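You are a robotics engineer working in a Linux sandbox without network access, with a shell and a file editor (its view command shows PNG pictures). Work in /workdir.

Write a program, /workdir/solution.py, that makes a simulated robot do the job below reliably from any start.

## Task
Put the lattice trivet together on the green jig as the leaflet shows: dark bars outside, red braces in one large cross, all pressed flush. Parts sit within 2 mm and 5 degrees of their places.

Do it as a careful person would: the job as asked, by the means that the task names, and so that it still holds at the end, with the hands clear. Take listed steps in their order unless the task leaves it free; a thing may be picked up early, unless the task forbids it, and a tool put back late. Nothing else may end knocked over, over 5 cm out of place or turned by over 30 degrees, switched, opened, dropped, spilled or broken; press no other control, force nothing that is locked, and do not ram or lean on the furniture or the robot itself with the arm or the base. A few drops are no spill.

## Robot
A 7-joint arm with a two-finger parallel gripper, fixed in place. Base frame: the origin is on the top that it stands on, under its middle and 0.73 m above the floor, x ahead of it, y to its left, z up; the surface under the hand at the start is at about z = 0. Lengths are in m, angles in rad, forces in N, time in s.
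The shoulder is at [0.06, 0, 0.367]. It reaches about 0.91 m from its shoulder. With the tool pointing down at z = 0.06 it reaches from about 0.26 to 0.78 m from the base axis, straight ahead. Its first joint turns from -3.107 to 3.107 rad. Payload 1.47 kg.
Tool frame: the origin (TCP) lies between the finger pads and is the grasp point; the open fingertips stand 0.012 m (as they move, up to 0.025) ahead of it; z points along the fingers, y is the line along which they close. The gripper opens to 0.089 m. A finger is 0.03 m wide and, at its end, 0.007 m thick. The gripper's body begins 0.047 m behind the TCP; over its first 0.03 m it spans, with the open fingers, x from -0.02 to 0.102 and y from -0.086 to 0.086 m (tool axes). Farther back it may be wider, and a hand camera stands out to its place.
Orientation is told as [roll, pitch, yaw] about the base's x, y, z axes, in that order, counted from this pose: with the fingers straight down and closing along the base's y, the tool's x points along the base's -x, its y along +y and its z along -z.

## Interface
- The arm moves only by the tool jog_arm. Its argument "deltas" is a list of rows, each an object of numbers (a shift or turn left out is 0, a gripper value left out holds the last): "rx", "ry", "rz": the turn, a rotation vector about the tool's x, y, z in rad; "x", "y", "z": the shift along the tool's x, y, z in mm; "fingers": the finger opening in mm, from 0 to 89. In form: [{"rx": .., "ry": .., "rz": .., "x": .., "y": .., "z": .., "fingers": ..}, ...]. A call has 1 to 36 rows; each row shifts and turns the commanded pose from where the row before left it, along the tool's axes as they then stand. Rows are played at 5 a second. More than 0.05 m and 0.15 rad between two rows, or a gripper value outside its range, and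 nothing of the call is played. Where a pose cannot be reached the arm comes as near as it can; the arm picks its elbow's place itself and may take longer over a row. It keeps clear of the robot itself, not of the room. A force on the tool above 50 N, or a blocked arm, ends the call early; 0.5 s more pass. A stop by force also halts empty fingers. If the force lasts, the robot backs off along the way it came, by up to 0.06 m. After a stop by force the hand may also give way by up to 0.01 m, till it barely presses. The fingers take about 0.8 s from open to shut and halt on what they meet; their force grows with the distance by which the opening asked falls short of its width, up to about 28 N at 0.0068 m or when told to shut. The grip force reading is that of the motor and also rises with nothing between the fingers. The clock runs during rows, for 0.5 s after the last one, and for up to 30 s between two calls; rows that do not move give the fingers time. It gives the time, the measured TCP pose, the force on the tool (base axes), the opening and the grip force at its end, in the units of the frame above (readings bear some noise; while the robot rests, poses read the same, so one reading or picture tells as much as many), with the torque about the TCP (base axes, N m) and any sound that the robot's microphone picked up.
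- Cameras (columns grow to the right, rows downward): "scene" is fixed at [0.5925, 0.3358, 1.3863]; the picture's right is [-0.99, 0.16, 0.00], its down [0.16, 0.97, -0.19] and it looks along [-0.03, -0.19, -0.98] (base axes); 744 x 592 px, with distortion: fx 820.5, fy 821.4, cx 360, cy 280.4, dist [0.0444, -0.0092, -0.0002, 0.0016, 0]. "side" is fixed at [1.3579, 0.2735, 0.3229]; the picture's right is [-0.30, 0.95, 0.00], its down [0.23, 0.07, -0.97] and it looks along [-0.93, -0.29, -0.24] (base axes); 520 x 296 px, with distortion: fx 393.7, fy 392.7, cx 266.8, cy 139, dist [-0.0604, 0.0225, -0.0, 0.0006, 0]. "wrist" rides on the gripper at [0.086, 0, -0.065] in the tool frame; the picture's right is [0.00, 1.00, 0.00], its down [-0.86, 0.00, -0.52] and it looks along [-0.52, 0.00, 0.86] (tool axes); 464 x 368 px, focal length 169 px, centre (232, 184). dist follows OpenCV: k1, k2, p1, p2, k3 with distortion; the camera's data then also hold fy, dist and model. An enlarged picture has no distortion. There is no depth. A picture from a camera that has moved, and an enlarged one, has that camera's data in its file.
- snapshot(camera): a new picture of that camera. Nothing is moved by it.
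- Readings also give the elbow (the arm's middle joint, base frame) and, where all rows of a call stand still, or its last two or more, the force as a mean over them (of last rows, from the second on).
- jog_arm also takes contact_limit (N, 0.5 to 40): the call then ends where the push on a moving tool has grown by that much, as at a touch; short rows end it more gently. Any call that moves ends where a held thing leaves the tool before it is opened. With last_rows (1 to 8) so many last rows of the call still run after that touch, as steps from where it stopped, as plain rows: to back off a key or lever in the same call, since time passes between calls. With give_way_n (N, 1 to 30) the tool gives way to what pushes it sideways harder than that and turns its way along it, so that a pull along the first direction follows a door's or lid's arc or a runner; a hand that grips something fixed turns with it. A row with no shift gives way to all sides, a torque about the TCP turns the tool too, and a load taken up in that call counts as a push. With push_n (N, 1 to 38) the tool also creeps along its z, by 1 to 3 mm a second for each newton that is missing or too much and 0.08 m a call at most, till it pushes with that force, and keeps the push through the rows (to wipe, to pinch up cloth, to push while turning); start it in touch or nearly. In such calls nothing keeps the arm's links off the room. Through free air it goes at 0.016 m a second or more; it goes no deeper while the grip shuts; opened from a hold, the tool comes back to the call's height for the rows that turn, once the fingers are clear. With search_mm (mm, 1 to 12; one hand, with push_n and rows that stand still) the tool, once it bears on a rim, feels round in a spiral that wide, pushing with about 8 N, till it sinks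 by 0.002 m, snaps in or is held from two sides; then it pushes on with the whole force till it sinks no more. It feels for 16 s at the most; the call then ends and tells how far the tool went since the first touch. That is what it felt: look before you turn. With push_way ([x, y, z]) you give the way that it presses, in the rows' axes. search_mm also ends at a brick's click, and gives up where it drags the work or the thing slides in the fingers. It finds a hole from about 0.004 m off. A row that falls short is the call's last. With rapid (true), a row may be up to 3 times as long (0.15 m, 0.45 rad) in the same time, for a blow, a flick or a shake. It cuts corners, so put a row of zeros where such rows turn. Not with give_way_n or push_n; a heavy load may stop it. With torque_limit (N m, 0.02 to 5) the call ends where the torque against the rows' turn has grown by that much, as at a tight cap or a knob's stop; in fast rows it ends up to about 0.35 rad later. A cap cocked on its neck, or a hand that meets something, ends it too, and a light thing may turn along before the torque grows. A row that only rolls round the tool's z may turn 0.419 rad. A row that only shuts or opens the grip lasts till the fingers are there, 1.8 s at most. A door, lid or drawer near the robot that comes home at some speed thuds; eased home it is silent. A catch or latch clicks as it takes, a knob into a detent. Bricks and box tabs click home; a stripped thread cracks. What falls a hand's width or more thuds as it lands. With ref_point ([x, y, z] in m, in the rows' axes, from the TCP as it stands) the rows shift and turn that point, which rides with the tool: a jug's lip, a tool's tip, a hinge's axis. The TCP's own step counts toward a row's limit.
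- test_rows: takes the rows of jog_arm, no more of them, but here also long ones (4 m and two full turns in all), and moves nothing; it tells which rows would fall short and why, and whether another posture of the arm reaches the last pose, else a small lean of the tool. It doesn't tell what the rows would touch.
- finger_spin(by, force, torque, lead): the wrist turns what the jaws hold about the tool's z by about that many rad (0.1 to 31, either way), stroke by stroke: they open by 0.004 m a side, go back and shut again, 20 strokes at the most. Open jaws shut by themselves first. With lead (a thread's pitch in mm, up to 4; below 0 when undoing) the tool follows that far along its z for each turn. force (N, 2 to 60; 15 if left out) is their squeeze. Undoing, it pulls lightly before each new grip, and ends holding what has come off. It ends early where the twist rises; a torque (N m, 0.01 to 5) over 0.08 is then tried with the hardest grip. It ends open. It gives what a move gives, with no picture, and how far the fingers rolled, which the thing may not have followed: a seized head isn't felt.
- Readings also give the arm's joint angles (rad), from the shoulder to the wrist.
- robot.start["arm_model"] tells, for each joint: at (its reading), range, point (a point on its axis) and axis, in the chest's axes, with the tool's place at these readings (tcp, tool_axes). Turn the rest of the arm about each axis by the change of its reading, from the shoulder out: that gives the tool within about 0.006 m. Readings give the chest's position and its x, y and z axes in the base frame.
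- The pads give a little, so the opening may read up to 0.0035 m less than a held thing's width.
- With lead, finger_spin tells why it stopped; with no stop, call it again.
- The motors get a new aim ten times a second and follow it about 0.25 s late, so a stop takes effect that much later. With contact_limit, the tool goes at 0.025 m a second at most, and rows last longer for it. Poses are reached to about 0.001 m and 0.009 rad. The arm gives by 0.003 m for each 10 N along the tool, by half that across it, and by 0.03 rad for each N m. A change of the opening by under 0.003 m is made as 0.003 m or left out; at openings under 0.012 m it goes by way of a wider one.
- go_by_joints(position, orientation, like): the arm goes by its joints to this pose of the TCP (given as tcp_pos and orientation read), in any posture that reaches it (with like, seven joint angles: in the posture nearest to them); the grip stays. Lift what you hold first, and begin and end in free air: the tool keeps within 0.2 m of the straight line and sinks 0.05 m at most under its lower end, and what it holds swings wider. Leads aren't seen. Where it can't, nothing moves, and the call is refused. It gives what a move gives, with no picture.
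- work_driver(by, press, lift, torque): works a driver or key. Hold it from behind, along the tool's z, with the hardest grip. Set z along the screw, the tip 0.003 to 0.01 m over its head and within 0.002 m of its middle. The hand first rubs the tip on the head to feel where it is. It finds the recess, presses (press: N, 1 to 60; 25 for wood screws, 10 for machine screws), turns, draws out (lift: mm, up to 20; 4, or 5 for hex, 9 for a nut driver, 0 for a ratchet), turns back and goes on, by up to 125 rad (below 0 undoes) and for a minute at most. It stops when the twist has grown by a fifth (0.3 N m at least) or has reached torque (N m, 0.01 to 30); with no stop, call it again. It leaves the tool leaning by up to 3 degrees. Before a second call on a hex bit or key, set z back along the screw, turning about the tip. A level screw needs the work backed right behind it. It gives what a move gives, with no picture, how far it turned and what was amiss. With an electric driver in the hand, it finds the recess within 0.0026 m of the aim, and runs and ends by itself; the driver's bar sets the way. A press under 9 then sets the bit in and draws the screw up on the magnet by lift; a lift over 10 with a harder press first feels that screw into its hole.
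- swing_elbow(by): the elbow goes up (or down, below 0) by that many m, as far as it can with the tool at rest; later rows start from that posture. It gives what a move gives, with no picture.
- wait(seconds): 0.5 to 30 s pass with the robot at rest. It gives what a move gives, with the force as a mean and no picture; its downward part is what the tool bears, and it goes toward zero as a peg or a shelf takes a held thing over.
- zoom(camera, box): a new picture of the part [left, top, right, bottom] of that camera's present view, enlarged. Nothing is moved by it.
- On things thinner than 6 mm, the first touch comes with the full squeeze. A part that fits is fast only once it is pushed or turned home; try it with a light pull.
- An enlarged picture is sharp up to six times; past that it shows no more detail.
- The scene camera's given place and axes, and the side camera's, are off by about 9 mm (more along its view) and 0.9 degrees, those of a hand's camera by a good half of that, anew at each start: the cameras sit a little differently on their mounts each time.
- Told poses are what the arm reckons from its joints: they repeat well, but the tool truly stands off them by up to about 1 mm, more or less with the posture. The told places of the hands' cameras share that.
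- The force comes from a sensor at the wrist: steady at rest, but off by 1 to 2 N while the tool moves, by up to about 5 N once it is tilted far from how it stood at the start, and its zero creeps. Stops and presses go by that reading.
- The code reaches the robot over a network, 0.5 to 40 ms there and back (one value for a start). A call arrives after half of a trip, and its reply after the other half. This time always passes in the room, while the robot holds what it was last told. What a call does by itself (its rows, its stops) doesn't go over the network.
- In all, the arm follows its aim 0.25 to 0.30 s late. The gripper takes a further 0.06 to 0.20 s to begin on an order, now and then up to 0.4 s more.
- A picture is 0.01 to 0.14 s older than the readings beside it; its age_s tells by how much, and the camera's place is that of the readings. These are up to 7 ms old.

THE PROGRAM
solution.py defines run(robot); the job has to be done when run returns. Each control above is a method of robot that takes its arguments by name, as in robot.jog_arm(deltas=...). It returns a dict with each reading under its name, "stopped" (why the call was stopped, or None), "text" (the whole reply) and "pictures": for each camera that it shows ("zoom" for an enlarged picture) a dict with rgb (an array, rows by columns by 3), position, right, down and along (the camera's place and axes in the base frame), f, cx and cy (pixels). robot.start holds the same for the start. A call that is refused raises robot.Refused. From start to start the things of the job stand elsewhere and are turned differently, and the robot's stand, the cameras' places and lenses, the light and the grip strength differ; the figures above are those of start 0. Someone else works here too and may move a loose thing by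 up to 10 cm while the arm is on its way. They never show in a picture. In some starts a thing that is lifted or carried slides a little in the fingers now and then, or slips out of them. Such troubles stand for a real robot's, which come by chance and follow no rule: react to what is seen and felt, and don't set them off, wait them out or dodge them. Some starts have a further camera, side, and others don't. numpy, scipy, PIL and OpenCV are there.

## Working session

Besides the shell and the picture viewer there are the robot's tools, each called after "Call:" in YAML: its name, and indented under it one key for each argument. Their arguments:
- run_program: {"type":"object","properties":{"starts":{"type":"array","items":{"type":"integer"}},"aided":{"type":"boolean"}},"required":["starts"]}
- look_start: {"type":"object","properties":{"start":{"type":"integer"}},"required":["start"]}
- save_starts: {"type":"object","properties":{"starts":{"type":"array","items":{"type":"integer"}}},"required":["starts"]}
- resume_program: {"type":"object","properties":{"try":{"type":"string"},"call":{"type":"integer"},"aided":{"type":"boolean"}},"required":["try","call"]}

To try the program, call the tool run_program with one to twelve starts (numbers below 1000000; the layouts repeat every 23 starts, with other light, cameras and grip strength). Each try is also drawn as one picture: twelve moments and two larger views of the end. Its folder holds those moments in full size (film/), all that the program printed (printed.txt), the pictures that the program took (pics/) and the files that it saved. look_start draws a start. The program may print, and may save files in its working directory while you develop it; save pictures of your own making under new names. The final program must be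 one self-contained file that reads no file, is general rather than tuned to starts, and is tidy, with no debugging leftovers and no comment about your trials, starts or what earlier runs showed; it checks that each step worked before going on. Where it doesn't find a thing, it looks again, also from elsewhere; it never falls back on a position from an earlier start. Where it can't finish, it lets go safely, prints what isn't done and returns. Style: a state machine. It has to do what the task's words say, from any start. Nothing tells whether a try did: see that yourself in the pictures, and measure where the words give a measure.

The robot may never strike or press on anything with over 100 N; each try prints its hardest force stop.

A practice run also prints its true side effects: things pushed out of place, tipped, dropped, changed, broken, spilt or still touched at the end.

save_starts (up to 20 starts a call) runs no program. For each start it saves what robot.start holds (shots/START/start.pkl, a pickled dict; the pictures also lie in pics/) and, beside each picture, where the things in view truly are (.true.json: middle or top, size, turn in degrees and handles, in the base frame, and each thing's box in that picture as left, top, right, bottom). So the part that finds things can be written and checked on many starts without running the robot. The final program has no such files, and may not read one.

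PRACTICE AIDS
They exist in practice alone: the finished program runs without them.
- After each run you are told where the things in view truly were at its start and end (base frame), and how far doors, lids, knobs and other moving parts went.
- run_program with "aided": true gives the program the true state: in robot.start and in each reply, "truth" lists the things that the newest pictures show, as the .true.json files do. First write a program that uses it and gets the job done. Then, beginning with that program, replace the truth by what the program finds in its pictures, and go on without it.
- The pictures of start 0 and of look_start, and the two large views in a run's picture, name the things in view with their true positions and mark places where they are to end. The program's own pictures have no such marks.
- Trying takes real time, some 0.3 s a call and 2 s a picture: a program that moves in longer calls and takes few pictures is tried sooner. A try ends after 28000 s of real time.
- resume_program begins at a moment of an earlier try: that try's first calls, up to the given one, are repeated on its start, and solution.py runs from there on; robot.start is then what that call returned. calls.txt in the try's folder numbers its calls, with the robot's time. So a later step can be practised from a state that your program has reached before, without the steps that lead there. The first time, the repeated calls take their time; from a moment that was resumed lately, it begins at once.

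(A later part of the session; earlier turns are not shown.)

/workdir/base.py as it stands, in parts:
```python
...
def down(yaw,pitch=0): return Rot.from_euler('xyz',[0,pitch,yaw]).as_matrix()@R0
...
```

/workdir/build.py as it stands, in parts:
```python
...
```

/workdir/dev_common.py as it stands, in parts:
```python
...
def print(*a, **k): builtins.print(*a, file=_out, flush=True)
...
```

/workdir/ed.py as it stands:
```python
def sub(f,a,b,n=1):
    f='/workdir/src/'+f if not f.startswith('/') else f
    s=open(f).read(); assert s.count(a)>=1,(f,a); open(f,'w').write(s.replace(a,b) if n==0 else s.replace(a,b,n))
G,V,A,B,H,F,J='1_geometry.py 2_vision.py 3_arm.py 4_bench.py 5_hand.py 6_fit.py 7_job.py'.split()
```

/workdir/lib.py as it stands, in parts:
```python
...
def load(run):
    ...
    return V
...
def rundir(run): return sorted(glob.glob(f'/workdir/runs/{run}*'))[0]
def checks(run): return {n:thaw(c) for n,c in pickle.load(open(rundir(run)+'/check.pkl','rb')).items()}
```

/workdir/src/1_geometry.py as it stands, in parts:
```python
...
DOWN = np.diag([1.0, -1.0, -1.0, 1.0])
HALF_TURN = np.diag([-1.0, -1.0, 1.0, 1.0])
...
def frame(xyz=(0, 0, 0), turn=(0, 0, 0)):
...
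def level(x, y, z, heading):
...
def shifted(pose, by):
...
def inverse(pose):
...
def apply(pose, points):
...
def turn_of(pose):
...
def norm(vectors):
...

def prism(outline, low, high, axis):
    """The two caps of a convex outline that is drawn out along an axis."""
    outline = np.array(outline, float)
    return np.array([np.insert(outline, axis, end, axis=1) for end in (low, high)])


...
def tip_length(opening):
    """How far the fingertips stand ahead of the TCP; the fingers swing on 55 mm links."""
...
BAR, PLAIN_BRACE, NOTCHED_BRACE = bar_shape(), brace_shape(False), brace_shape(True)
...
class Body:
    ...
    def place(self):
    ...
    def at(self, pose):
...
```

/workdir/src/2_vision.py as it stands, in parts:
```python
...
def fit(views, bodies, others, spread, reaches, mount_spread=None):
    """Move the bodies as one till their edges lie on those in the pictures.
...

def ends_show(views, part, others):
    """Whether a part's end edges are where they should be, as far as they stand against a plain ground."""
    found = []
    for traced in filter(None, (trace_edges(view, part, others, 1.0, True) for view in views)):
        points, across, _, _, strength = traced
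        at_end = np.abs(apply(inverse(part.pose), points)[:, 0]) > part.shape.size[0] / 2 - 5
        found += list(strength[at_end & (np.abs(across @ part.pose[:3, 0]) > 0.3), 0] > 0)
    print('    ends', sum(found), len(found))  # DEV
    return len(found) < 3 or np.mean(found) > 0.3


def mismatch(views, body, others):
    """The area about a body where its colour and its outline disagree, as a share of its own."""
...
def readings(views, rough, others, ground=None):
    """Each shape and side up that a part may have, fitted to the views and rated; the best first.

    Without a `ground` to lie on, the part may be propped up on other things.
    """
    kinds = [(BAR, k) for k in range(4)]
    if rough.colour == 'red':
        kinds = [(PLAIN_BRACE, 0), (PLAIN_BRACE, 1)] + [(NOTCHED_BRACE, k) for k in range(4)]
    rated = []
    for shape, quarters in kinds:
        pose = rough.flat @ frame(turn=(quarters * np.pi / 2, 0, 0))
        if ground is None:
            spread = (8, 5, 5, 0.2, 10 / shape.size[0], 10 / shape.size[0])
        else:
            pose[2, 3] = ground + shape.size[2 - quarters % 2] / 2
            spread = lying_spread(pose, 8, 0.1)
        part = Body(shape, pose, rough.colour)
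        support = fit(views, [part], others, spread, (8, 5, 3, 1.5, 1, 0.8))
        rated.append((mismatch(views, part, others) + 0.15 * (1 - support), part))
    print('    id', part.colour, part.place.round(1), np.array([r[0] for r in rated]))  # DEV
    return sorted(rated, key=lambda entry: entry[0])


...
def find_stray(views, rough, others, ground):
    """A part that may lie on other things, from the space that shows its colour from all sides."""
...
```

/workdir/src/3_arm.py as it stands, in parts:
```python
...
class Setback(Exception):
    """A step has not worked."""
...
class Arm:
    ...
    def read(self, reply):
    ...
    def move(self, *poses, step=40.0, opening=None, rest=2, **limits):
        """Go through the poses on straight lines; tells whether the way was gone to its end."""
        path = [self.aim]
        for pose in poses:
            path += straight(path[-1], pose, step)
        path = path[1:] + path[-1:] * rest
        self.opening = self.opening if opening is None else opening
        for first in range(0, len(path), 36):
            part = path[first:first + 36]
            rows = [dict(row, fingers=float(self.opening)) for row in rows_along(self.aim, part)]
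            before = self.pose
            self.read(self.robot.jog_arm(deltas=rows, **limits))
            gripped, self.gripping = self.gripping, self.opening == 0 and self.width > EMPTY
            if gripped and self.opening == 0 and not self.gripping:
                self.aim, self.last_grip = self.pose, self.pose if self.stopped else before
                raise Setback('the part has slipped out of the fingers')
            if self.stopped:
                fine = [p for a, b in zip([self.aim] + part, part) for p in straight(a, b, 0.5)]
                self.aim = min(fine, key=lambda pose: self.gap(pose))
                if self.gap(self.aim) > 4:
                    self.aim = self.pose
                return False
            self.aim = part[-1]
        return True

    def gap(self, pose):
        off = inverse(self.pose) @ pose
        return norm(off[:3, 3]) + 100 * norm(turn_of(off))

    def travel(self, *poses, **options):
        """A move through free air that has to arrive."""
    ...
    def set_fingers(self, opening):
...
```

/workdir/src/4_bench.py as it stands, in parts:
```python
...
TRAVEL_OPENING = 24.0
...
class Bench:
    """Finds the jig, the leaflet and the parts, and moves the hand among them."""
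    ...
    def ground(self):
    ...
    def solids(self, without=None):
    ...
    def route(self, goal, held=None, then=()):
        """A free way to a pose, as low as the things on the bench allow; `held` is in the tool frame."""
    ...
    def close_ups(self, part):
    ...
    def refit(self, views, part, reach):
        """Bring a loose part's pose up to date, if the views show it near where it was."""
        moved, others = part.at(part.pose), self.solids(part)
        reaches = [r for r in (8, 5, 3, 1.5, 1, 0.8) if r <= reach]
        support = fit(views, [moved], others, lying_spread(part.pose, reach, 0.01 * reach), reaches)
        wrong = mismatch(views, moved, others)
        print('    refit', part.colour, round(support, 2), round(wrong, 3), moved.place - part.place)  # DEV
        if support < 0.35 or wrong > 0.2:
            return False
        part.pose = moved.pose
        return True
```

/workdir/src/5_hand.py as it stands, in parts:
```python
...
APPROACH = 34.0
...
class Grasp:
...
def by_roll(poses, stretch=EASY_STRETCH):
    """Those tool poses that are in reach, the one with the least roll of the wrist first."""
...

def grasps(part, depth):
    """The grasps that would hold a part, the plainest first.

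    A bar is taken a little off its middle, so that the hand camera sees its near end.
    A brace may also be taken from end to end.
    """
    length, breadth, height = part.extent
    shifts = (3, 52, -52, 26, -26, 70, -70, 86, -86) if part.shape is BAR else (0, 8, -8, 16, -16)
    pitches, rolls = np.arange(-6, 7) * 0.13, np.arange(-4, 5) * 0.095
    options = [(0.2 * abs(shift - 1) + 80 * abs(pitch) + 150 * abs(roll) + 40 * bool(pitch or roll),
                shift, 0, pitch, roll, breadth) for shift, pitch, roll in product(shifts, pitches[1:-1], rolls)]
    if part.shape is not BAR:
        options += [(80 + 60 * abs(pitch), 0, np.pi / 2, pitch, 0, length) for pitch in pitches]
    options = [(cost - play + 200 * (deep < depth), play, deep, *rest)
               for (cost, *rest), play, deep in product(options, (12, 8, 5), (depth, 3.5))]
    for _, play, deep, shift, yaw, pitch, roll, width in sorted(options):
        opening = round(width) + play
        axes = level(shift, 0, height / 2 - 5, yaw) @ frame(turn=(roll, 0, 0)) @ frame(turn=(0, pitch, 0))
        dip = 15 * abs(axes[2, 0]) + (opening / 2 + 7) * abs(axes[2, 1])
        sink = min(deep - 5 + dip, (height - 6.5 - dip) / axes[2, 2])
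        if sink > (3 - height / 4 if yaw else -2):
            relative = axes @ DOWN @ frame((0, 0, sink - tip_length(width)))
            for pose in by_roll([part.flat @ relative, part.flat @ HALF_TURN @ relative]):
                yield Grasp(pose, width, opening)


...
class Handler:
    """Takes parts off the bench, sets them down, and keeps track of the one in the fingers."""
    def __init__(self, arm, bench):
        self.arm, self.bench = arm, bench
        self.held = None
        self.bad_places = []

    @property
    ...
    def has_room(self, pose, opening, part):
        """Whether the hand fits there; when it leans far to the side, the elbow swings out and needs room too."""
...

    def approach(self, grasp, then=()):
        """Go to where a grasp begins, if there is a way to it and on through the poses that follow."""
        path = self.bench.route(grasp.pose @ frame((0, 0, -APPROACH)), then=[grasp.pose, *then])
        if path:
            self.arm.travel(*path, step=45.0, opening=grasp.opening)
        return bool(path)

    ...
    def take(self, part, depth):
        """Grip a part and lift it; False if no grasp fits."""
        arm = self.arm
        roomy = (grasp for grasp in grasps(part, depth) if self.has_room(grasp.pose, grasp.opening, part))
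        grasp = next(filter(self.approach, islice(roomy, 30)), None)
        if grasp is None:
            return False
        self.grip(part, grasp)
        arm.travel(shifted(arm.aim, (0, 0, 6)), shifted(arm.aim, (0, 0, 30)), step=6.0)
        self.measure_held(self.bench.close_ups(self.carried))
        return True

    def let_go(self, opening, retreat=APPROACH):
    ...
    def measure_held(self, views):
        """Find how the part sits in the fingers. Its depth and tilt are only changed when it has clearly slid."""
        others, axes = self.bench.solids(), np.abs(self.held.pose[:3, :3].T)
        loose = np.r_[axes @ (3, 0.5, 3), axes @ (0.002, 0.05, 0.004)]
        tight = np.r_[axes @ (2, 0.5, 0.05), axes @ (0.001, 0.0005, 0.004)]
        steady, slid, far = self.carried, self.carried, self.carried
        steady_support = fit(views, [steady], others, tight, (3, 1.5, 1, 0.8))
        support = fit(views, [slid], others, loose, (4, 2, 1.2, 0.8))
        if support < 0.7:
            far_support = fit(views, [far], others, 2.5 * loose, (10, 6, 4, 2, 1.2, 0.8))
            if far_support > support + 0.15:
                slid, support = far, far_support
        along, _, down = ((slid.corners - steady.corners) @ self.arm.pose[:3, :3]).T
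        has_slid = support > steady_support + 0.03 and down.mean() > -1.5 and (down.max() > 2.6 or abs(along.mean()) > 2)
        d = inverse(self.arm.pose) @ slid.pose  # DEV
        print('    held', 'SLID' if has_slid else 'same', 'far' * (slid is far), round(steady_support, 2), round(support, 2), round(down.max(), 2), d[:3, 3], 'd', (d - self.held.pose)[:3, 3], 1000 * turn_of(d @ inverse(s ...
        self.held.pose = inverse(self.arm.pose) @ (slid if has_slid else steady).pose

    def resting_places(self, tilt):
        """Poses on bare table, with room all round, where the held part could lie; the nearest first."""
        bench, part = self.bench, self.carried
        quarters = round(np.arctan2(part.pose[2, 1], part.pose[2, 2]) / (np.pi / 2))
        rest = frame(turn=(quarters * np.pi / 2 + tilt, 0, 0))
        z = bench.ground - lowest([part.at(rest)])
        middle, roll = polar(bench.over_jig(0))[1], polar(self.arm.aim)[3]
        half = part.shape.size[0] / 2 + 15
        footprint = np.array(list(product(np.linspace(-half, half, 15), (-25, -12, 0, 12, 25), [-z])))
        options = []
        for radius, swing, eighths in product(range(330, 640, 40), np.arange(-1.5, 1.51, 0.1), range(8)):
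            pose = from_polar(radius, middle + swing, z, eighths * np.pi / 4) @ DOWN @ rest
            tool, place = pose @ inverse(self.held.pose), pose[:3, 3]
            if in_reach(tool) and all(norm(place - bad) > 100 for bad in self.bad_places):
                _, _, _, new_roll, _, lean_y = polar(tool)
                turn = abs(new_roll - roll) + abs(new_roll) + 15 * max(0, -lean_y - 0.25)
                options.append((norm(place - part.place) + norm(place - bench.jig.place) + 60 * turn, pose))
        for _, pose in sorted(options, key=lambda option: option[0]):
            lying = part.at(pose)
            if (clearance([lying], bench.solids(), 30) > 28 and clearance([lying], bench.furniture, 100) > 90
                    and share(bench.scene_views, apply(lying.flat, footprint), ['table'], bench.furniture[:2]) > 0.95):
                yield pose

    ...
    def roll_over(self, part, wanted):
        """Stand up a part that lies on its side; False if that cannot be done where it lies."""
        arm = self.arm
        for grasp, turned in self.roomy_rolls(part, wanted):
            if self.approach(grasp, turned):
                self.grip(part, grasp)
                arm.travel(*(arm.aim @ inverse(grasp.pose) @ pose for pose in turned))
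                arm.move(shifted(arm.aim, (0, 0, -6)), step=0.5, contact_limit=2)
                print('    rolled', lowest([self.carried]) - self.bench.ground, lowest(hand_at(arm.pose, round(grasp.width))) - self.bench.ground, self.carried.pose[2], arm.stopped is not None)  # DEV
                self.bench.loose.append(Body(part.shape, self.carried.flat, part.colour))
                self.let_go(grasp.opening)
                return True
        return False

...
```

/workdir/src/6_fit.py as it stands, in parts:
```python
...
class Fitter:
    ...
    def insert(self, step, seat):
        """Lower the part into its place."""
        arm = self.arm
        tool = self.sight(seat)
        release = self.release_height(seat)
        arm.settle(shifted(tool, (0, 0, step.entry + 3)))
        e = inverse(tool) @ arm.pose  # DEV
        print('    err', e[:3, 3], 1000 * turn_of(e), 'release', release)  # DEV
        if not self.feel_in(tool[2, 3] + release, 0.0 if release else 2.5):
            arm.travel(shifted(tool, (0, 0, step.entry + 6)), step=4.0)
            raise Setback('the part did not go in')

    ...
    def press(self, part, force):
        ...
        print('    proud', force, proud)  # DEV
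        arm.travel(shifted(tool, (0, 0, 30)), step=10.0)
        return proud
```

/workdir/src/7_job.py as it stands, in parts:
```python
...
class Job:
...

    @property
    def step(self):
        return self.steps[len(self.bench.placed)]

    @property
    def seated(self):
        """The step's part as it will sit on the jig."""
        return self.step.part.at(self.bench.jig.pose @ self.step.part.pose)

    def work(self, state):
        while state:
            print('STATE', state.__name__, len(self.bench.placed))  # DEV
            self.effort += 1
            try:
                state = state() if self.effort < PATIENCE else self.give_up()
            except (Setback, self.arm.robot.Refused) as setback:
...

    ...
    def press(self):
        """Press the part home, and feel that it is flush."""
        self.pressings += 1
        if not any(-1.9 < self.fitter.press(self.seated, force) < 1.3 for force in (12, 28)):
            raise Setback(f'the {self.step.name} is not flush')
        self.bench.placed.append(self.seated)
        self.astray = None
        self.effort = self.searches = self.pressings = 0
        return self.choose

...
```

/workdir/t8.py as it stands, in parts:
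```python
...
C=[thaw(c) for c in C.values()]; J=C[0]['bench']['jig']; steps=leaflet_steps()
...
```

View /workdir/pics/a.png

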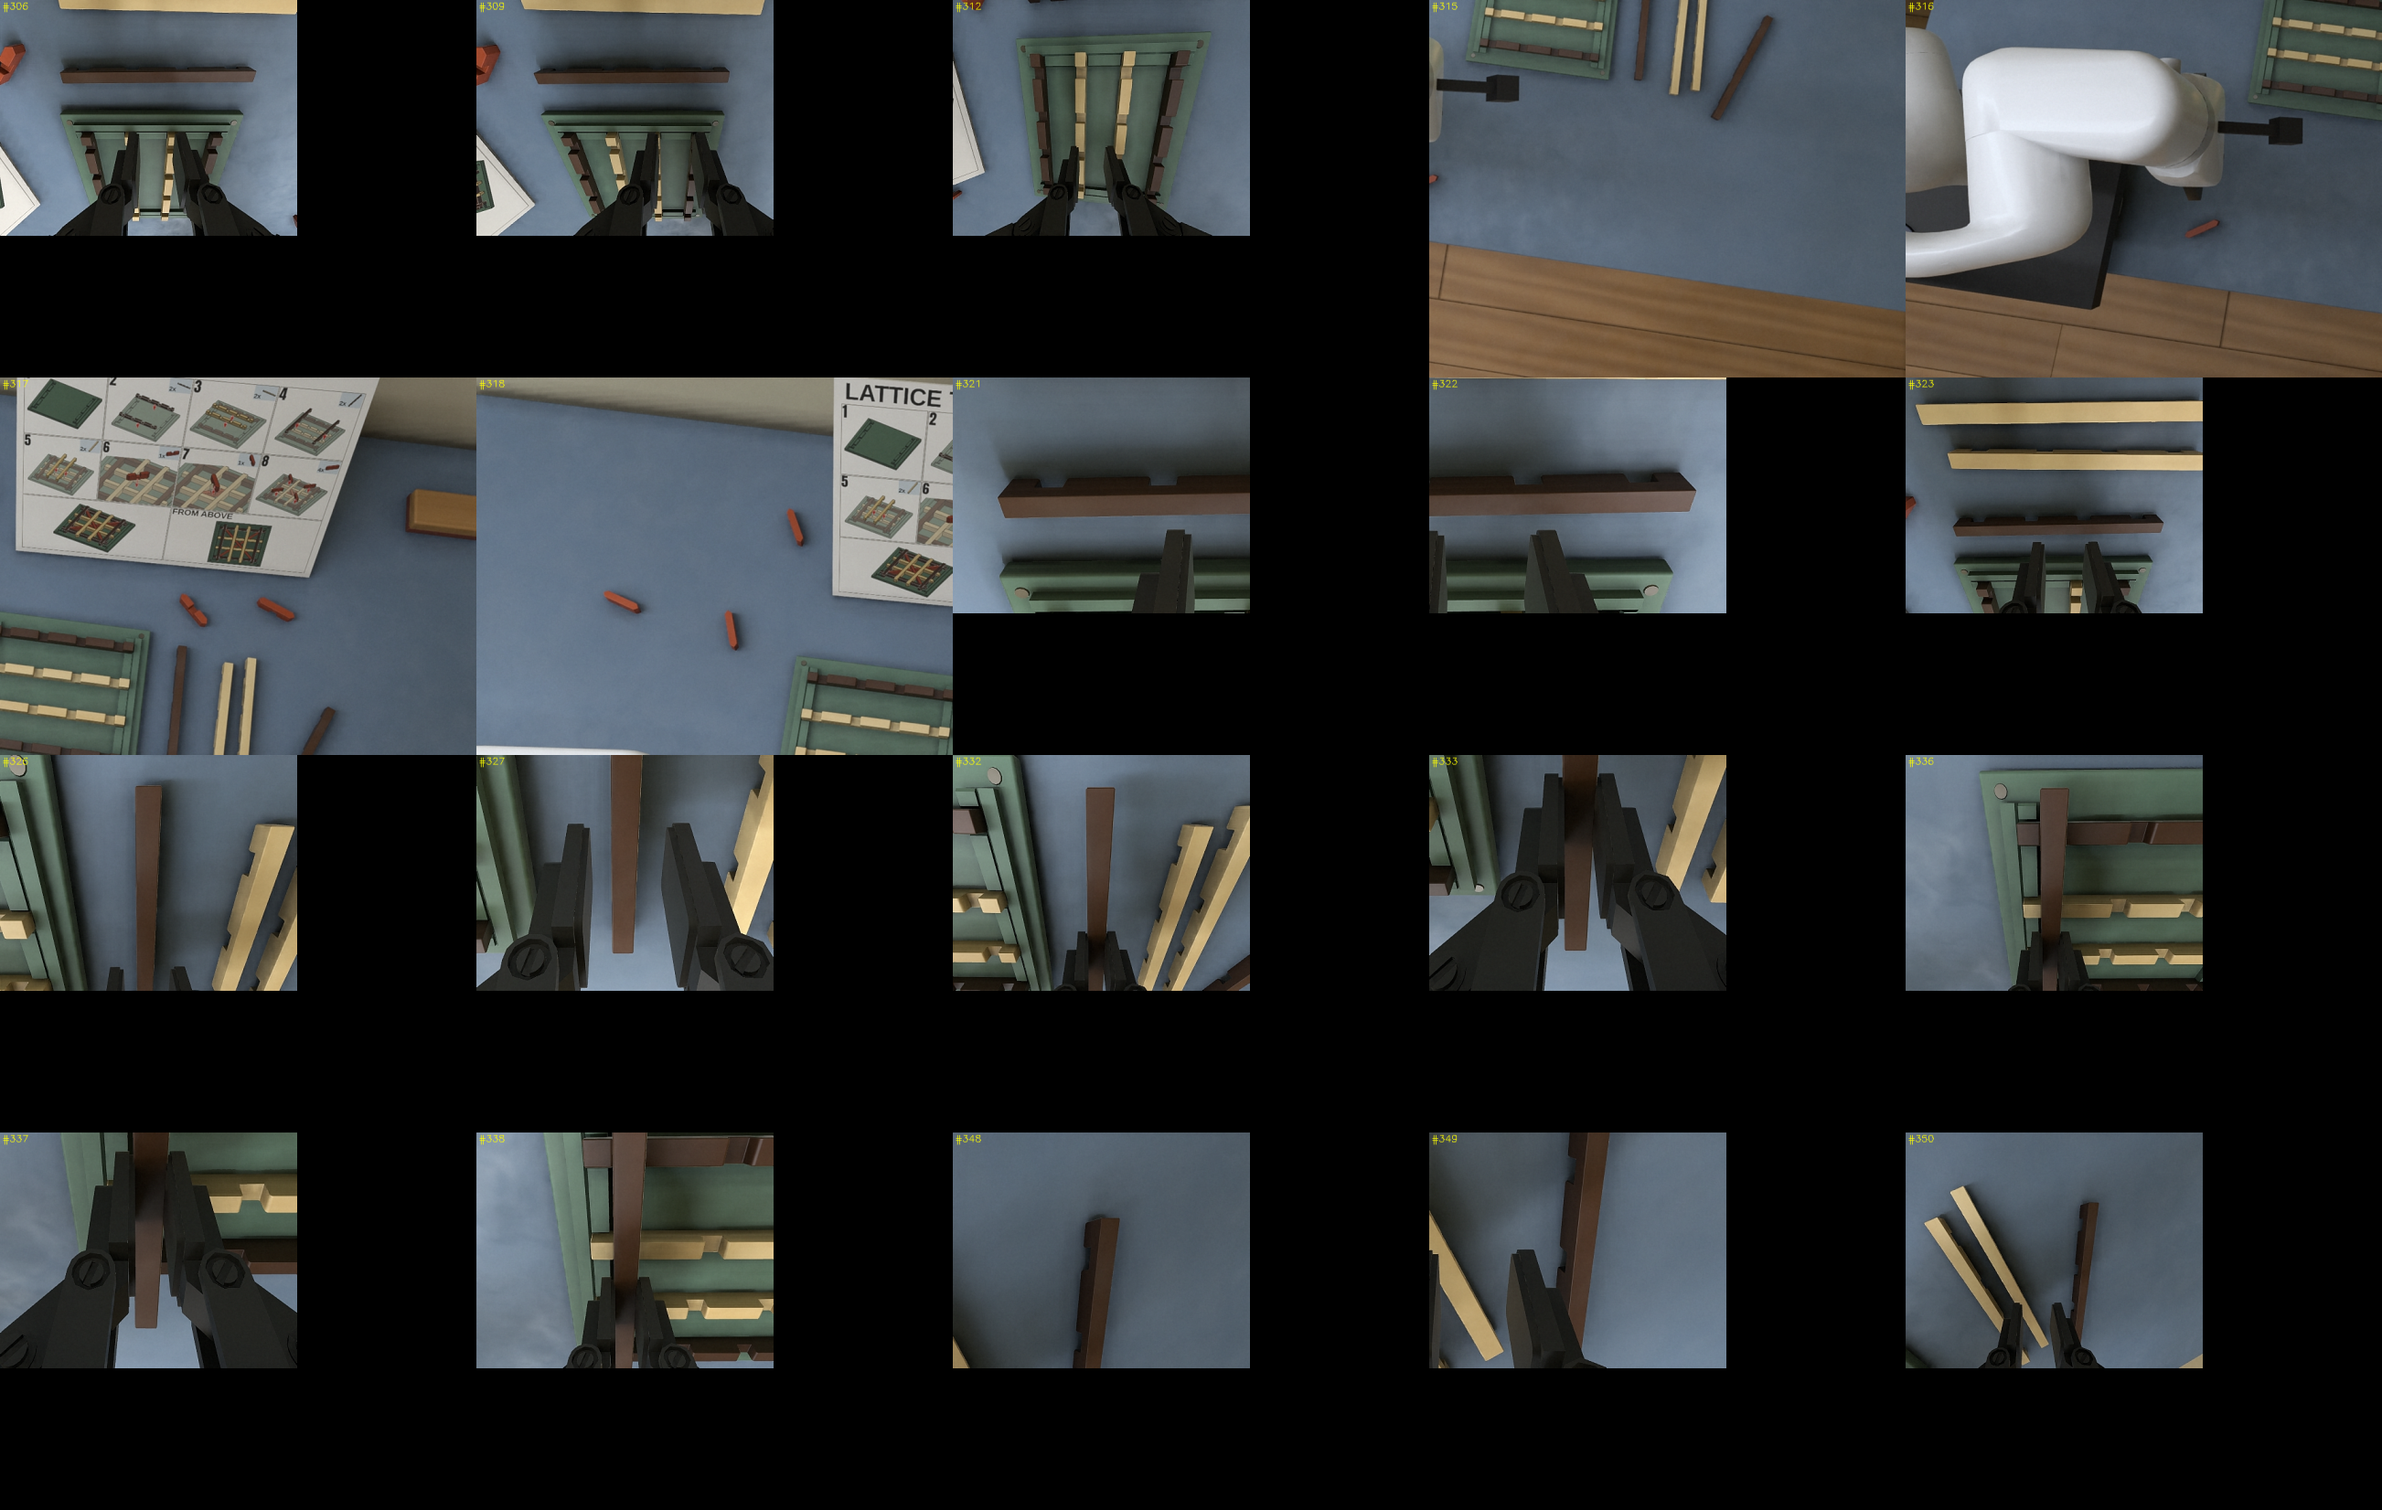

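```bash
cd /workdir && python3 - <<'E'
from ed import *
sub(G,'''def prism(outline''','''def apart(pose, other):
    """The distance between two poses, with 0.01 rad counted as a millimetre."""
    off = inverse(pose) @ other
    return norm(off[:3, 3]) + 100 * norm(turn_of(off))


def prism(outline''')
sub(G,'''    @property
    def extent(self):
        """Its length, breadth and height as it lies."""
        return np.ptp(apply(inverse(self.flat), self.corners), axis=0)
''','''    @property
    def quarters(self):
        """By how many quarter turns about its length it lies turned over."""
        return round(np.arctan2(self.pose[2, 1], self.pose[2, 2]) / (np.pi / 2))

    @property
    def upright(self):
        """The frame at its middle that has x along it and z out of its uppermost face."""
        return self.pose @ frame(turn=(-self.quarters * np.pi / 2, 0, 0))

    @property
    def extent(self):
        """Its length, breadth and height as it lies."""
        return np.ptp(apply(inverse(self.upright), self.corners), axis=0)
''')
sub(A,'''        off = inverse(self.pose) @ pose
        return norm(off[:3, 3]) + 100 * norm(turn_of(off))
''','''        return apart(self.pose, pose)
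''')
sub(A,"min(fine, key=lambda pose: self.gap(pose))","min(fine, key=self.gap)")
sub(V,'''def ends_show(views, part, others):
    """Whether a part's end edges are where they should be, as far as they stand against a plain ground."""''','''def end_support(views, part, others):
    """The share of a part's end edges that show where they should; long edges tell nothing of a shift along it."""''')
sub(V,"    return len(found) < 3 or np.mean(found) > 0.3\n","    return np.mean(found) if len(found) > 2 else 1.0\n")
sub(V,"    print('    ends', sum(found), len(found))  # DEV\n","")
sub(V,'''    kinds = [(BAR, k) for k in range(4)]
    if rough.colour == 'red':
        kinds = [(PLAIN_BRACE, 0), (PLAIN_BRACE, 1)] + [(NOTCHED_BRACE, k) for k in range(4)]
    rated = []
    for shape, quarters in kinds:
''','''    rated = []
    for shape, quarters in product((PLAIN_BRACE, NOTCHED_BRACE) if rough.colour == 'red' else (BAR,),
                                   np.arange(0, 4, 0.5) if ground is None else range(4)):
        if shape is PLAIN_BRACE and quarters >= 2:
            continue
''')
sub(H,'''def grasps(part, depth):''','''def grasps(part, depth, ground):''')
sub(H,'''    length, breadth, height = part.extent
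    shifts = (3,''','''    (length, breadth, height), base = part.extent, part.upright
    shifts = (3,''')
sub(H,'''        opening = round(width) + play
        axes = level(shift, 0, height / 2 - 5, yaw) @ frame(turn=(roll, 0, 0)) @ frame(turn=(0, pitch, 0))
        dip = 15 * abs(axes[2, 0]) + (opening / 2 + 7) * abs(axes[2, 1])
        sink = min(deep - 5 + dip, (height - 6.5 - dip) / axes[2, 2])
        if sink > (3 - height / 4 if yaw else -2):
            relative = axes @ DOWN @ frame((0, 0, sink - tip_length(width)))
            for pose in by_roll([part.flat @ relative, part.flat @ HALF_TURN @ relative]):
                yield Grasp(pose, width, opening)
''','''        opening, slant = round(width + height * abs(np.sin(roll))) + play, width / 2 * abs(np.sin(roll))
        relative = level(shift, 0, height / 2 - 5, yaw) @ frame(turn=(roll, 0, 0)) @ frame(turn=(0, pitch, 0))
        poses = []
        for axes in (base @ relative, base @ HALF_TURN @ relative):
            dip = 15 * abs(axes[2, 0]) + (opening / 2 + 7) * abs(axes[2, 1])
            sink = min(deep - 5 + slant + 15 * abs(np.sin(pitch)), (axes[2, 3] - ground - 1.5 - dip) / axes[2, 2])
            if axes[2, 2] > 0.6 and sink > (3 - height / 4 if yaw else slant - 2):
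                poses.append(axes @ DOWN @ frame((0, 0, sink - tip_length(width))))
        for pose in by_roll(poses):
            yield Grasp(pose, width, opening)
''')
sub(H,"        self.bad_places = []\n","        self.tried_grasps, self.bad_places = [], []\n")
sub(H,'''        path = self.bench.route(grasp.pose @ frame((0, 0, -APPROACH)), then=[grasp.pose, *then])
        if path:
''','''        path = self.bench.route(grasp.pose @ frame((0, 0, -APPROACH)), then=[grasp.pose, *then])
        if path:
            self.tried_grasps.append(grasp.pose)
''')
sub(H,'''    def approach(self''','''    def may_work(self, grasp, part):
        """Whether a grasp has room, and differs from those that have failed since a part was last lifted."""
        return (all(apart(grasp.pose, pose) > 10 for pose in self.tried_grasps)
                and self.has_room(grasp.pose, grasp.opening, part))

    def approach(self''')
sub(H,"(grasp for grasp in grasps(part, depth) if self.has_room(grasp.pose, grasp.opening, part))","(grasp for grasp in grasps(part, depth, self.bench.ground) if self.may_work(grasp, part))")
sub(H,'''        self.measure_held(self.bench.close_ups(self.carried))
        return True
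''','''        self.tried_grasps = []
        self.measure_held(self.bench.close_ups(self.carried))
        return True
''')
sub(H,'''            if self.approach(grasp, turned):
''','''            if all(apart(grasp.pose, pose) > 3 for pose in self.tried_grasps) and self.approach(grasp, turned):
''')
sub(H,'''        steady, slid, far = self.carried, self.carried, self.carried
        steady_support = fit(views, [steady], others, tight, (3, 1.5, 1, 0.8))
        support = fit(views, [slid], others, loose, (4, 2, 1.2, 0.8))
        if support < 0.7:
            far_support = fit(views, [far], others, 2.5 * loose, (10, 6, 4, 2, 1.2, 0.8))
            if far_support > support + 0.15:
                slid, support = far, far_support
''','''
        def attempt(spread, reaches):
            part = self.carried
            support = fit(views, [part], others, spread, reaches)
            return part, support - 0.3 * (end_support(views, part, others) < 0.55)

        steady, steady_support = attempt(tight, (3, 1.5, 1, 0.8))
        slid, support = attempt(loose, (4, 2, 1.2, 0.8))
        far = None  # DEV
        if support < 0.72:
            far, far_support = attempt(2.5 * loose, (14, 10, 6, 4, 2, 1.2, 0.8))
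            if far_support > support + 0.15:
                slid, support = far, far_support
''')
sub(H,"round(down.max(), 2), d[:3, 3]","round(down.max(), 2), 'ends', round(end_support(views, slid, others), 2), d[:3, 3]")
sub(H,'''        quarters = round(np.arctan2(part.pose[2, 1], part.pose[2, 2]) / (np.pi / 2))
        rest = frame(turn=(quarters * np.pi / 2 + tilt, 0, 0))
''','''        rest = frame(turn=(part.quarters * np.pi / 2 + tilt, 0, 0))
''')
sub(B,'''        wrong = mismatch(views, moved, others)
        print('    refit', part.colour, round(support, 2), round(wrong, 3), moved.place - part.place)  # DEV
        if support < 0.35 or wrong > 0.2:
            return False
        part.pose = moved.pose
        return True''','''        wrong = mismatch(views, moved, others)
        print('    refit', part.colour, round(support, 2), round(wrong, 3), round(end_support(views, moved, others), 2), moved.place - part.place)  # DEV
        if support < 0.35 or wrong > (0.2 if end_support(views, moved, others) > 0.4 else 0.03):
            return False
        part.pose = moved.pose
        return True

    def is_in_place(self, part):
        """Whether the hand camera sees a part on the jig where it should be."""
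        seen = part.at(part.pose)
        return self.refit(self.close_ups(part), seen, 3) and norm(seen.corners - part.corners).max() < 2''')
sub(F,'''            raise Setback('the part did not go in')''','''            self.handler.held.known = False
            raise Setback('the part did not go in')''')
sub(F,"        arm.travel(shifted(tool, (0, 0, 30)), step=10.0)\n        return proud\n\n\n","        arm.travel(shifted(tool, (0, 0, 30)), step=10.0, opening=TRAVEL_OPENING)\n        return proud\n")
sub(J,'''        """Press the part home, and feel that it is flush."""''','''        """Press the part home, feel that it is flush and see that it is in its place."""''')
sub(J,'''is not flush')
''','''is not flush')
        if self.pressings == 1 and not self.bench.is_in_place(self.seated):
            raise Setback(f'the {self.step.name} is not seen in its place')
''')
E
grep -n "opening=TRAVEL_OPENING)" src/6_fit.py; tail -5 src/6_fit.py; head -5 src/7_job.py; python3 build.py dev
```

```text
141:        arm.travel(shifted(tool, (0, 0, 30)), step=10.0, opening=TRAVEL_OPENING)
        arm.move(shifted(tool, (0, 0, -3 - force / 3)), step=1.5, contact_limit=force)
        proud = arm.pose[2, 3] - tool[2, 3]
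        print('    proud', force, proud)  # DEV
        arm.travel(shifted(tool, (0, 0, 30)), step=10.0, opening=TRAVEL_OPENING)
        return proud


# ---------------------------------------------------------------- the job

PATIENCE = 70
1817 lines
```

```bash
cd /workdir && python3 - <<'E'
from ed import *
sub(F,"step=10.0, opening=TRAVEL_OPENING)\n        return proud","step=10.0)\n        return proud")
sub(B,"        seen = part.at(part.pose)\n","        self.arm.set_fingers(TRAVEL_OPENING)\n        seen = part.at(part.pose)\n")
E
cat > t13.py <<'E'
exec(open('lib.py').read())
import re,io,contextlib
class Dummy: pass
for run in sys.argv[1:]:
    V=load(run); C=checks(run); byn={v.n:v for v in V}
    L=open(rundir(run)+'/log.txt').read().split('\n'); jogs=[]
    for i,l in enumerate(L):
        m=re.match(r'   #(\d+) (jog|go_)',l)
        if m: jogs.append(int(m.group(1)))
        if l.startswith('CHECKPOINT'): ck=C[int(l.split()[1])]
        if l.startswith('    stray at') and ' red ' in L[i-1]:
            views=[byn[n+1] for n in jogs[-6:] if n+1 in byn][-3:]
            pos=np.array(re.findall(r'\[(.*?)\]',l)[1].split(),float)
            b=Bench(None); vars(b).update(ck['bench']); h=Handler(None,b)
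            rough=Body(PLAIN_BRACE,level(*pos,0),'red')
            t=time.time()
            with contextlib.redirect_stdout(io.StringIO()) as o: p=find_stray(views,rough,b.solids(),b.ground)
            old=l.split()[-1][:5]; new=o.getvalue().split()[-1][:5]
            t1=time.time()-t; t=time.time()
            if p is None: print(run,jogs[-1],'none',old,new); continue
            g=next((g for g in grasps(p,6.0,b.ground) if h.may_work(g,p)),None)
            nxt=next(x for x in L[i:] if x.startswith('Setback') or 'held' in x)[:40]
            rel=inverse(p.upright)@g.pose@DOWN if g else None
            print(run[-2:],jogs[-1],old,new,p.place.round(),p.upright[2,:3].round(2),p.extent.round(),None if g is None else (g.opening,rel[:3,3].round(1),turn_of(rel).round(2)),'%.1f %.1f'%(t1,time.time()-t),nxt)
E
python3 t13.py 020_start47 020_start49 020_start53 020_start54 020_start55 2>&1 | sed 's/array//g'
```

```text
47 653 0.045 0.041 [ 338. -304.   30.] [-0.44  0.49  0.75] [56. 16. 10.] None 2.0 9.8 Setback: the fingers did not close on th
47 674 0.037 0.049 [ 341. -307.   29.] [-0.46  0.19  0.87] [56. 16. 10.] None 2.0 10.6    #681 jog n1  [ 340.5 -308.1   62.5] F
47 692 0.254 0.170 [ 345. -304.   27.] [-0.4   0.13  0.91] [56. 16. 10.] None 1.9 11.8 Setback: the fingers did not close on th
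47 710 0.124 0.122 [ 345. -306.   27.] [-0.4   0.12  0.91] [56. 16. 10.] None 2.1 12.3     held same  0.96 0.98 -0.34 [-14.957 
47 823 0.019 0.019 [ 112. -475.    9.] [-0.   -0.01  1.  ] [56. 10. 16.] (22, ([-0. , -0. , 26.9]), ([-0.  , -0.  ,  3.14])) 1.8 0.0     held same  0.96 0.92 1.98 [-0.936 -0
47 881 0.031 0.032 [ 276. -141.    9.] [-0.    0.01  1.  ] [56. 10. 16.] (22, ([ 0. ,  0. , 26.9]), ([ 0.  , -0.  , -3.14])) 2.0 0.0     held same  0.96 0.96 0.87 [-0.285 -0
47 936 0.032 0.029 [ 349. -354.   36.] [ 0.02 -0.    1.  ] [55. 10. 16.] (22, ([ 0. , -0. , 26.9]), ([-0., -0., -0.])) 2.1 0.0     held same  0.94 0.94 0.39 [-0.437 -0
47 1017 0.045 0.045 [ 366. -130.    9.] [-0. -0.  1.] [56. 10. 16.] (22, ([ 0. ,  0. , 26.9]), ([-0.  , -0.  ,  3.14])) 2.2 0.0     held same  0.98 0.98 0.46 [-0.666 -0
49 661 0.159 0.150 [491.  -5.  28.] [-0.42 -0.04  0.91] [56. 16. 10.] (29, ([-16. ,  -2.4,  25.6]), ([-0.  , -0.15,  3.14])) 1.9 5.9     held same  0.86 0.88 0.08 [-15.437  
49 791 0.176 0.160 [552.  53.  29.] [-0.26  0.18  0.95] [56. 10. 16.] (22, ([-8. ,  0. , 26.9]), ([-0.  ,  0.  , -3.14])) 1.6 0.0     held same  0.8 0.83 0.77 [-17.042   
49 846 0.018 0.018 [657.  18.   6.] [0.   0.01 1.  ] [56. 16. 10.] (28, ([ 0.,  0., 24.]), ([-0.  ,  0.  , -3.14])) 1.5 0.0     held same  1.0 1.0 0.82 [-0.334 -0.2
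53 334 0.105 0.099 [ 362. -416.   14.] [ 0.34 -0.23  0.91] [56. 16. 10.] (28, ([-9.8,  0. , 23.2]), ([-0.41, -0.  , -3.12])) 1.6 0.1     held same  0.83 0.9 0.21 [-8.944  0.
53 466 0.057 0.055 [ 487. -345.   32.] [0.31 0.29 0.91] [56. 16. 10.] (68, ([ 0. ,  0. , 20.7]), ([-0.  ,  0.  , -1.57])) 1.6 0.4 Setback: the fingers did not close on th
53 484 0.055 0.053 [ 493. -343.   30.] [0.31 0.18 0.93] [56. 16. 10.] (68, ([ 0. , -0. , 20.7]), ([ 0.  ,  0.  , -1.57])) 1.7 0.4     held same  0.0 0.0 0.0 [15.485 -0.  
53 555 0.178 0.070 [ 345. -249.   32.] [0.03 0.46 0.89] [56. 16. 10.] (32, ([ 8. ,  8.7, 21.8]), ([-0.  , -0.59, -3.09])) 1.7 5.2 Setback: the part is not where it was.
53 568 0.027 0.013 [ 344. -248.   32.] [0.04 0.49 0.87] [56. 16. 10.] None 1.9 7.7 Setback: the fingers did not close on th
53 586 0.045 0.043 [ 345. -248.   32.] [0.04 0.43 0.9 ] [56. 16. 10.] (32, ([ 8. ,  8.7, 21.8]), ([-0.  ,  0.59,  3.09])) 2.0 5.8 Setback: the fingers did not close on th
53 604 0.127 0.054 [ 345. -249.   33.] [0.02 0.34 0.94] [56. 16. 10.] (22, ([ 8. ,  2.4, 25.6]), ([0.  , 0.15, 3.14])) 2.0 4.7 Setback: the part is not where it was.
53 620 0.129 0.088 [ 345. -248.   33.] [0.01 0.34 0.94] [56. 16. 10.] (30, ([-0. ,  4.7, 24.5]), ([0.  , 0.3 , 3.13])) 2.1 4.9 Setback: the part is not where it was.
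53 633 0.146 0.082 [ 345. -249.   32.] [0.02 0.35 0.94] [56. 16. 10.] (26, ([ 8. ,  4.7, 24.5]), ([0.  , 0.3 , 3.13])) 2.1 4.8 Setback: the part is not where it was.
53 648 0.042 0.066 [ 345. -248.   32.] [0.03 0.38 0.92] [56. 16. 10.] (31, ([ 8. ,  6.8, 23.3]), ([-0.  , -0.45, -3.11])) 1.9 5.1 Setback: the part is not where it was.
53 661 0.126 0.067 [ 346. -249.   32.] [0.02 0.35 0.94] [56. 16. 10.] (30, ([ 8. ,  4.7, 24.5]), ([-0.  ,  0.3 ,  3.13])) 2.0 4.7 Setback: the fingers did not close on th
53 679 0.143 0.045 [ 345. -247.   32.] [0.02 0.24 0.97] [56. 16. 10.] (30, ([ 8. ,  4.2, 22.1]), ([0.  , 0.3 , 3.13])) 2.1 0.3    #686 jog n1  [ 347.5 -249.3   62. ] F
53 699 0.038 0.034 [ 345. -246.   33.] [0.03 0.08 1.  ] [56. 16. 10.] (28, ([ 0.,  0., 24.]), ([ 0.  , -0.  , -3.14])) 2.1 0.0     held same  0.92 0.97 -0.41 [ 0.269  
53 795 0.044 0.044 [ 587. -223.    8.] [-0.   -0.02  1.  ] [56. 10. 16.] (22, ([ 0. ,  0. , 26.9]), ([-0.  , -0.  ,  3.14])) 2.2 0.0     held same  0.98 0.98 0.59 [-1.032 -0
54 669 0.071 0.065 [497.  51.  29.] [-0.35  0.31  0.89] [56. 10. 16.] (15, ([-8. , -0. , 26.9]), ([0., 0., 0.])) 1.9 0.0     held same  0.31 0.35 -5.24 [-4.411  
54 759 0.147 0.041 [555. -42.  28.] [0.39 0.3  0.87] [56. 16. 10.] None 2.0 12.2 Setback: the fingers did not close on th
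54 777 0.083 0.081 [556. -43.  27.] [0.39 0.25 0.89] [55. 16. 10.] None 2.0 13.3     held same  0.0 0.0 0.0 [-15.537   0.
54 947 0.211 0.081 [546. 116.  20.] [-0.57  0.49  0.67] [56. 16. 10.] None 2.1 3.5 Setback: the fingers did not close on th
54 965 0.026 0.019 [547. 117.  20.] [-0.55  0.42  0.73] [56. 16. 10.] (24, ([-16. ,   6.8,  23.3]), ([ 0.  , -0.45, -3.11])) 2.2 2.5 Setback: the fingers did not close on th
54 983 0.043 0.043 [545. 123.  13.] [-0.33  0.08  0.94] [56. 16. 10.] (28, ([-0.,  0., 24.]), ([-0.,  0.,  0.])) 2.1 0.0 Setback: the fingers met something on th
020_start54 1023 none 0.189 113.6
54 1040 0.319 0.268 [548. 125.  17.] [-0.34 -0.61  0.72] [56. 10. 16.] (18, ([ 8. , -0. , 28.2]), ([ 0., -0., -0.])) 2.2 0.0 Setback: the fingers met something on th
54 1057 0.228 0.218 [548. 125.  16.] [-0.34 -0.58  0.74] [56. 10. 16.] (22, ([ 8. , -0. , 29.8]), ([ 0.,  0., -0.])) 2.1 0.0 Setback: the fingers met something on th
54 1074 0.443 0.398 [550. 108.  22.] [-0.15 -0.67  0.72] [56. 10. 16.] (15, ([16. ,  0. , 26.9]), ([ 0., -0., -0.])) 2.0 0.1 Setback: the fingers met something on th
020_start54 1114 none 0.256 113.6
54 1133 0.308 0.305 [549. 118.  18.] [-0.3  -0.6   0.74] [56. 10. 16.] (22, ([16. , -0. , 29.4]), ([-0.,  0.,  0.])) 2.2 0.0 Setback: the fingers met something on th
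54 1152 0.240 0.241 [547. 124.  16.] [-0.34 -0.54  0.77] [55. 10. 16.] (22, ([ 8. ,  0. , 29.4]), ([ 0., -0., -0.])) 2.1 0.0 Setback: the fingers met something on th
55 533 0.127 0.116 [ 353. -277.   32.] [-0.03  0.46  0.88] [56. 16. 10.] (32, ([-8. ,  8.7, 21.8]), ([ 0.  , -0.59, -3.09])) 1.9 16.7 Setback: the fingers did not close on th
55 551 0.091 0.087 [ 356. -277.   32.] [-0.02  0.45  0.89] [56. 16. 10.] (32, ([ 0. ,  8.7, 21.8]), ([-0.38, -0.  ,  0.  ])) 1.9 17.9 Setback: the fingers did not close on th
55 569 0.209 0.140 [ 356. -278.   31.] [-0.    0.31  0.95] [56. 16. 10.] (30, ([-0. ,  4.7, 24.5]), ([-0.19,  0.  ,  0.  ])) 1.7 12.1    #576 jog n1  [ 356.3 -278.9   62.1] F
55 587 0.193 0.116 [ 356. -277.   33.] [-0.01  0.31  0.95] [56. 16. 10.] (68, ([-0. ,  0. , 20.7]), ([-0.  , -0.  , -1.57])) 1.7 1.7 Setback: the fingers did not close on th
55 608 0.229 0.181 [ 354. -277.   33.] [-0.01  0.35  0.94] [56. 16. 10.] (22, ([-8. ,  2.4, 25.6]), ([0.  , 0.15, 3.14])) 1.7 12.1    #615 jog n1  [ 357.7 -279.7   61.9] F
55 626 0.137 0.095 [ 357. -277.   32.] [0.01 0.38 0.92] [56. 16. 10.] (31, ([ 0. ,  6.8, 23.3]), ([-0.29,  0.  ,  0.  ])) 2.0 15.7    #633 jog n1  [ 357.2 -276.2   62.8] F
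55 644 0.122 0.114 [ 357. -277.   32.] [0.01 0.27 0.96] [56. 16. 10.] (26, ([ 8. ,  4.2, 22.1]), ([-0.19, -0.  , -0.  ])) 2.0 1.4 Setback: the fingers did not close on th
55 667 0.185 0.131 [ 357. -277.   32.] [0.02 0.36 0.93] [56. 16. 10.] (31, ([ 0. ,  6.8, 23.3]), ([-0.29,  0.  ,  0.  ])) 1.9 13.4    #674 jog n1  [ 355.4 -279.1   62. ] F
55 685 0.154 0.104 [ 357. -277.   32.] [0.   0.29 0.96] [56. 16. 10.] (68, ([ 0. ,  0. , 20.7]), ([-0.  ,  0.  , -1.57])) 1.6 1.7    #692 jog n1  [ 357.6 -279.4   62. ] F
55 706 0.206 0.154 [ 354. -277.   33.] [-0.01  0.41  0.91] [56. 16. 10.] (31, ([ 0. ,  6.8, 23.3]), ([-0.28,  0.  ,  0.  ])) 1.7 15.3 Setback: the fingers did not close on th
55 724 0.135 0.137 [ 356. -277.   33.] [0.   0.39 0.92] [56. 16. 10.] (32, ([ 0. ,  7.8, 19.5]), ([-0.38,  0.  , -0.  ])) 2.0 4.3 Setback: the fingers did not close on th
55 744 0.134 0.121 [ 357. -278.   33.] [-0.    0.39  0.92] [56. 16. 10.] (32, ([ 0. ,  7.8, 19.5]), ([-0.38,  0.  , -0.  ])) 2.0 4.8    #751 jog n1  [ 357.1 -279.6   63.5] F
55 764 0.219 0.162 [ 356. -278.   32.] [-0.    0.3   0.95] [56. 16. 10.] (68, ([ 0. ,  0. , 20.7]), ([-0.  ,  0.  , -1.57])) 2.0 2.0    #771 jog n1  [ 357.9 -277.7   63.6] F
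55 784 0.114 0.107 [ 356. -278.   33.] [-0.    0.24  0.97] [56. 16. 10.] (30, ([ 0. ,  4.2, 22.1]), ([-0.19,  0.  ,  0.  ])) 1.9 0.9     held same  0.49 0.67 -3.41 [ 2.591 -
```

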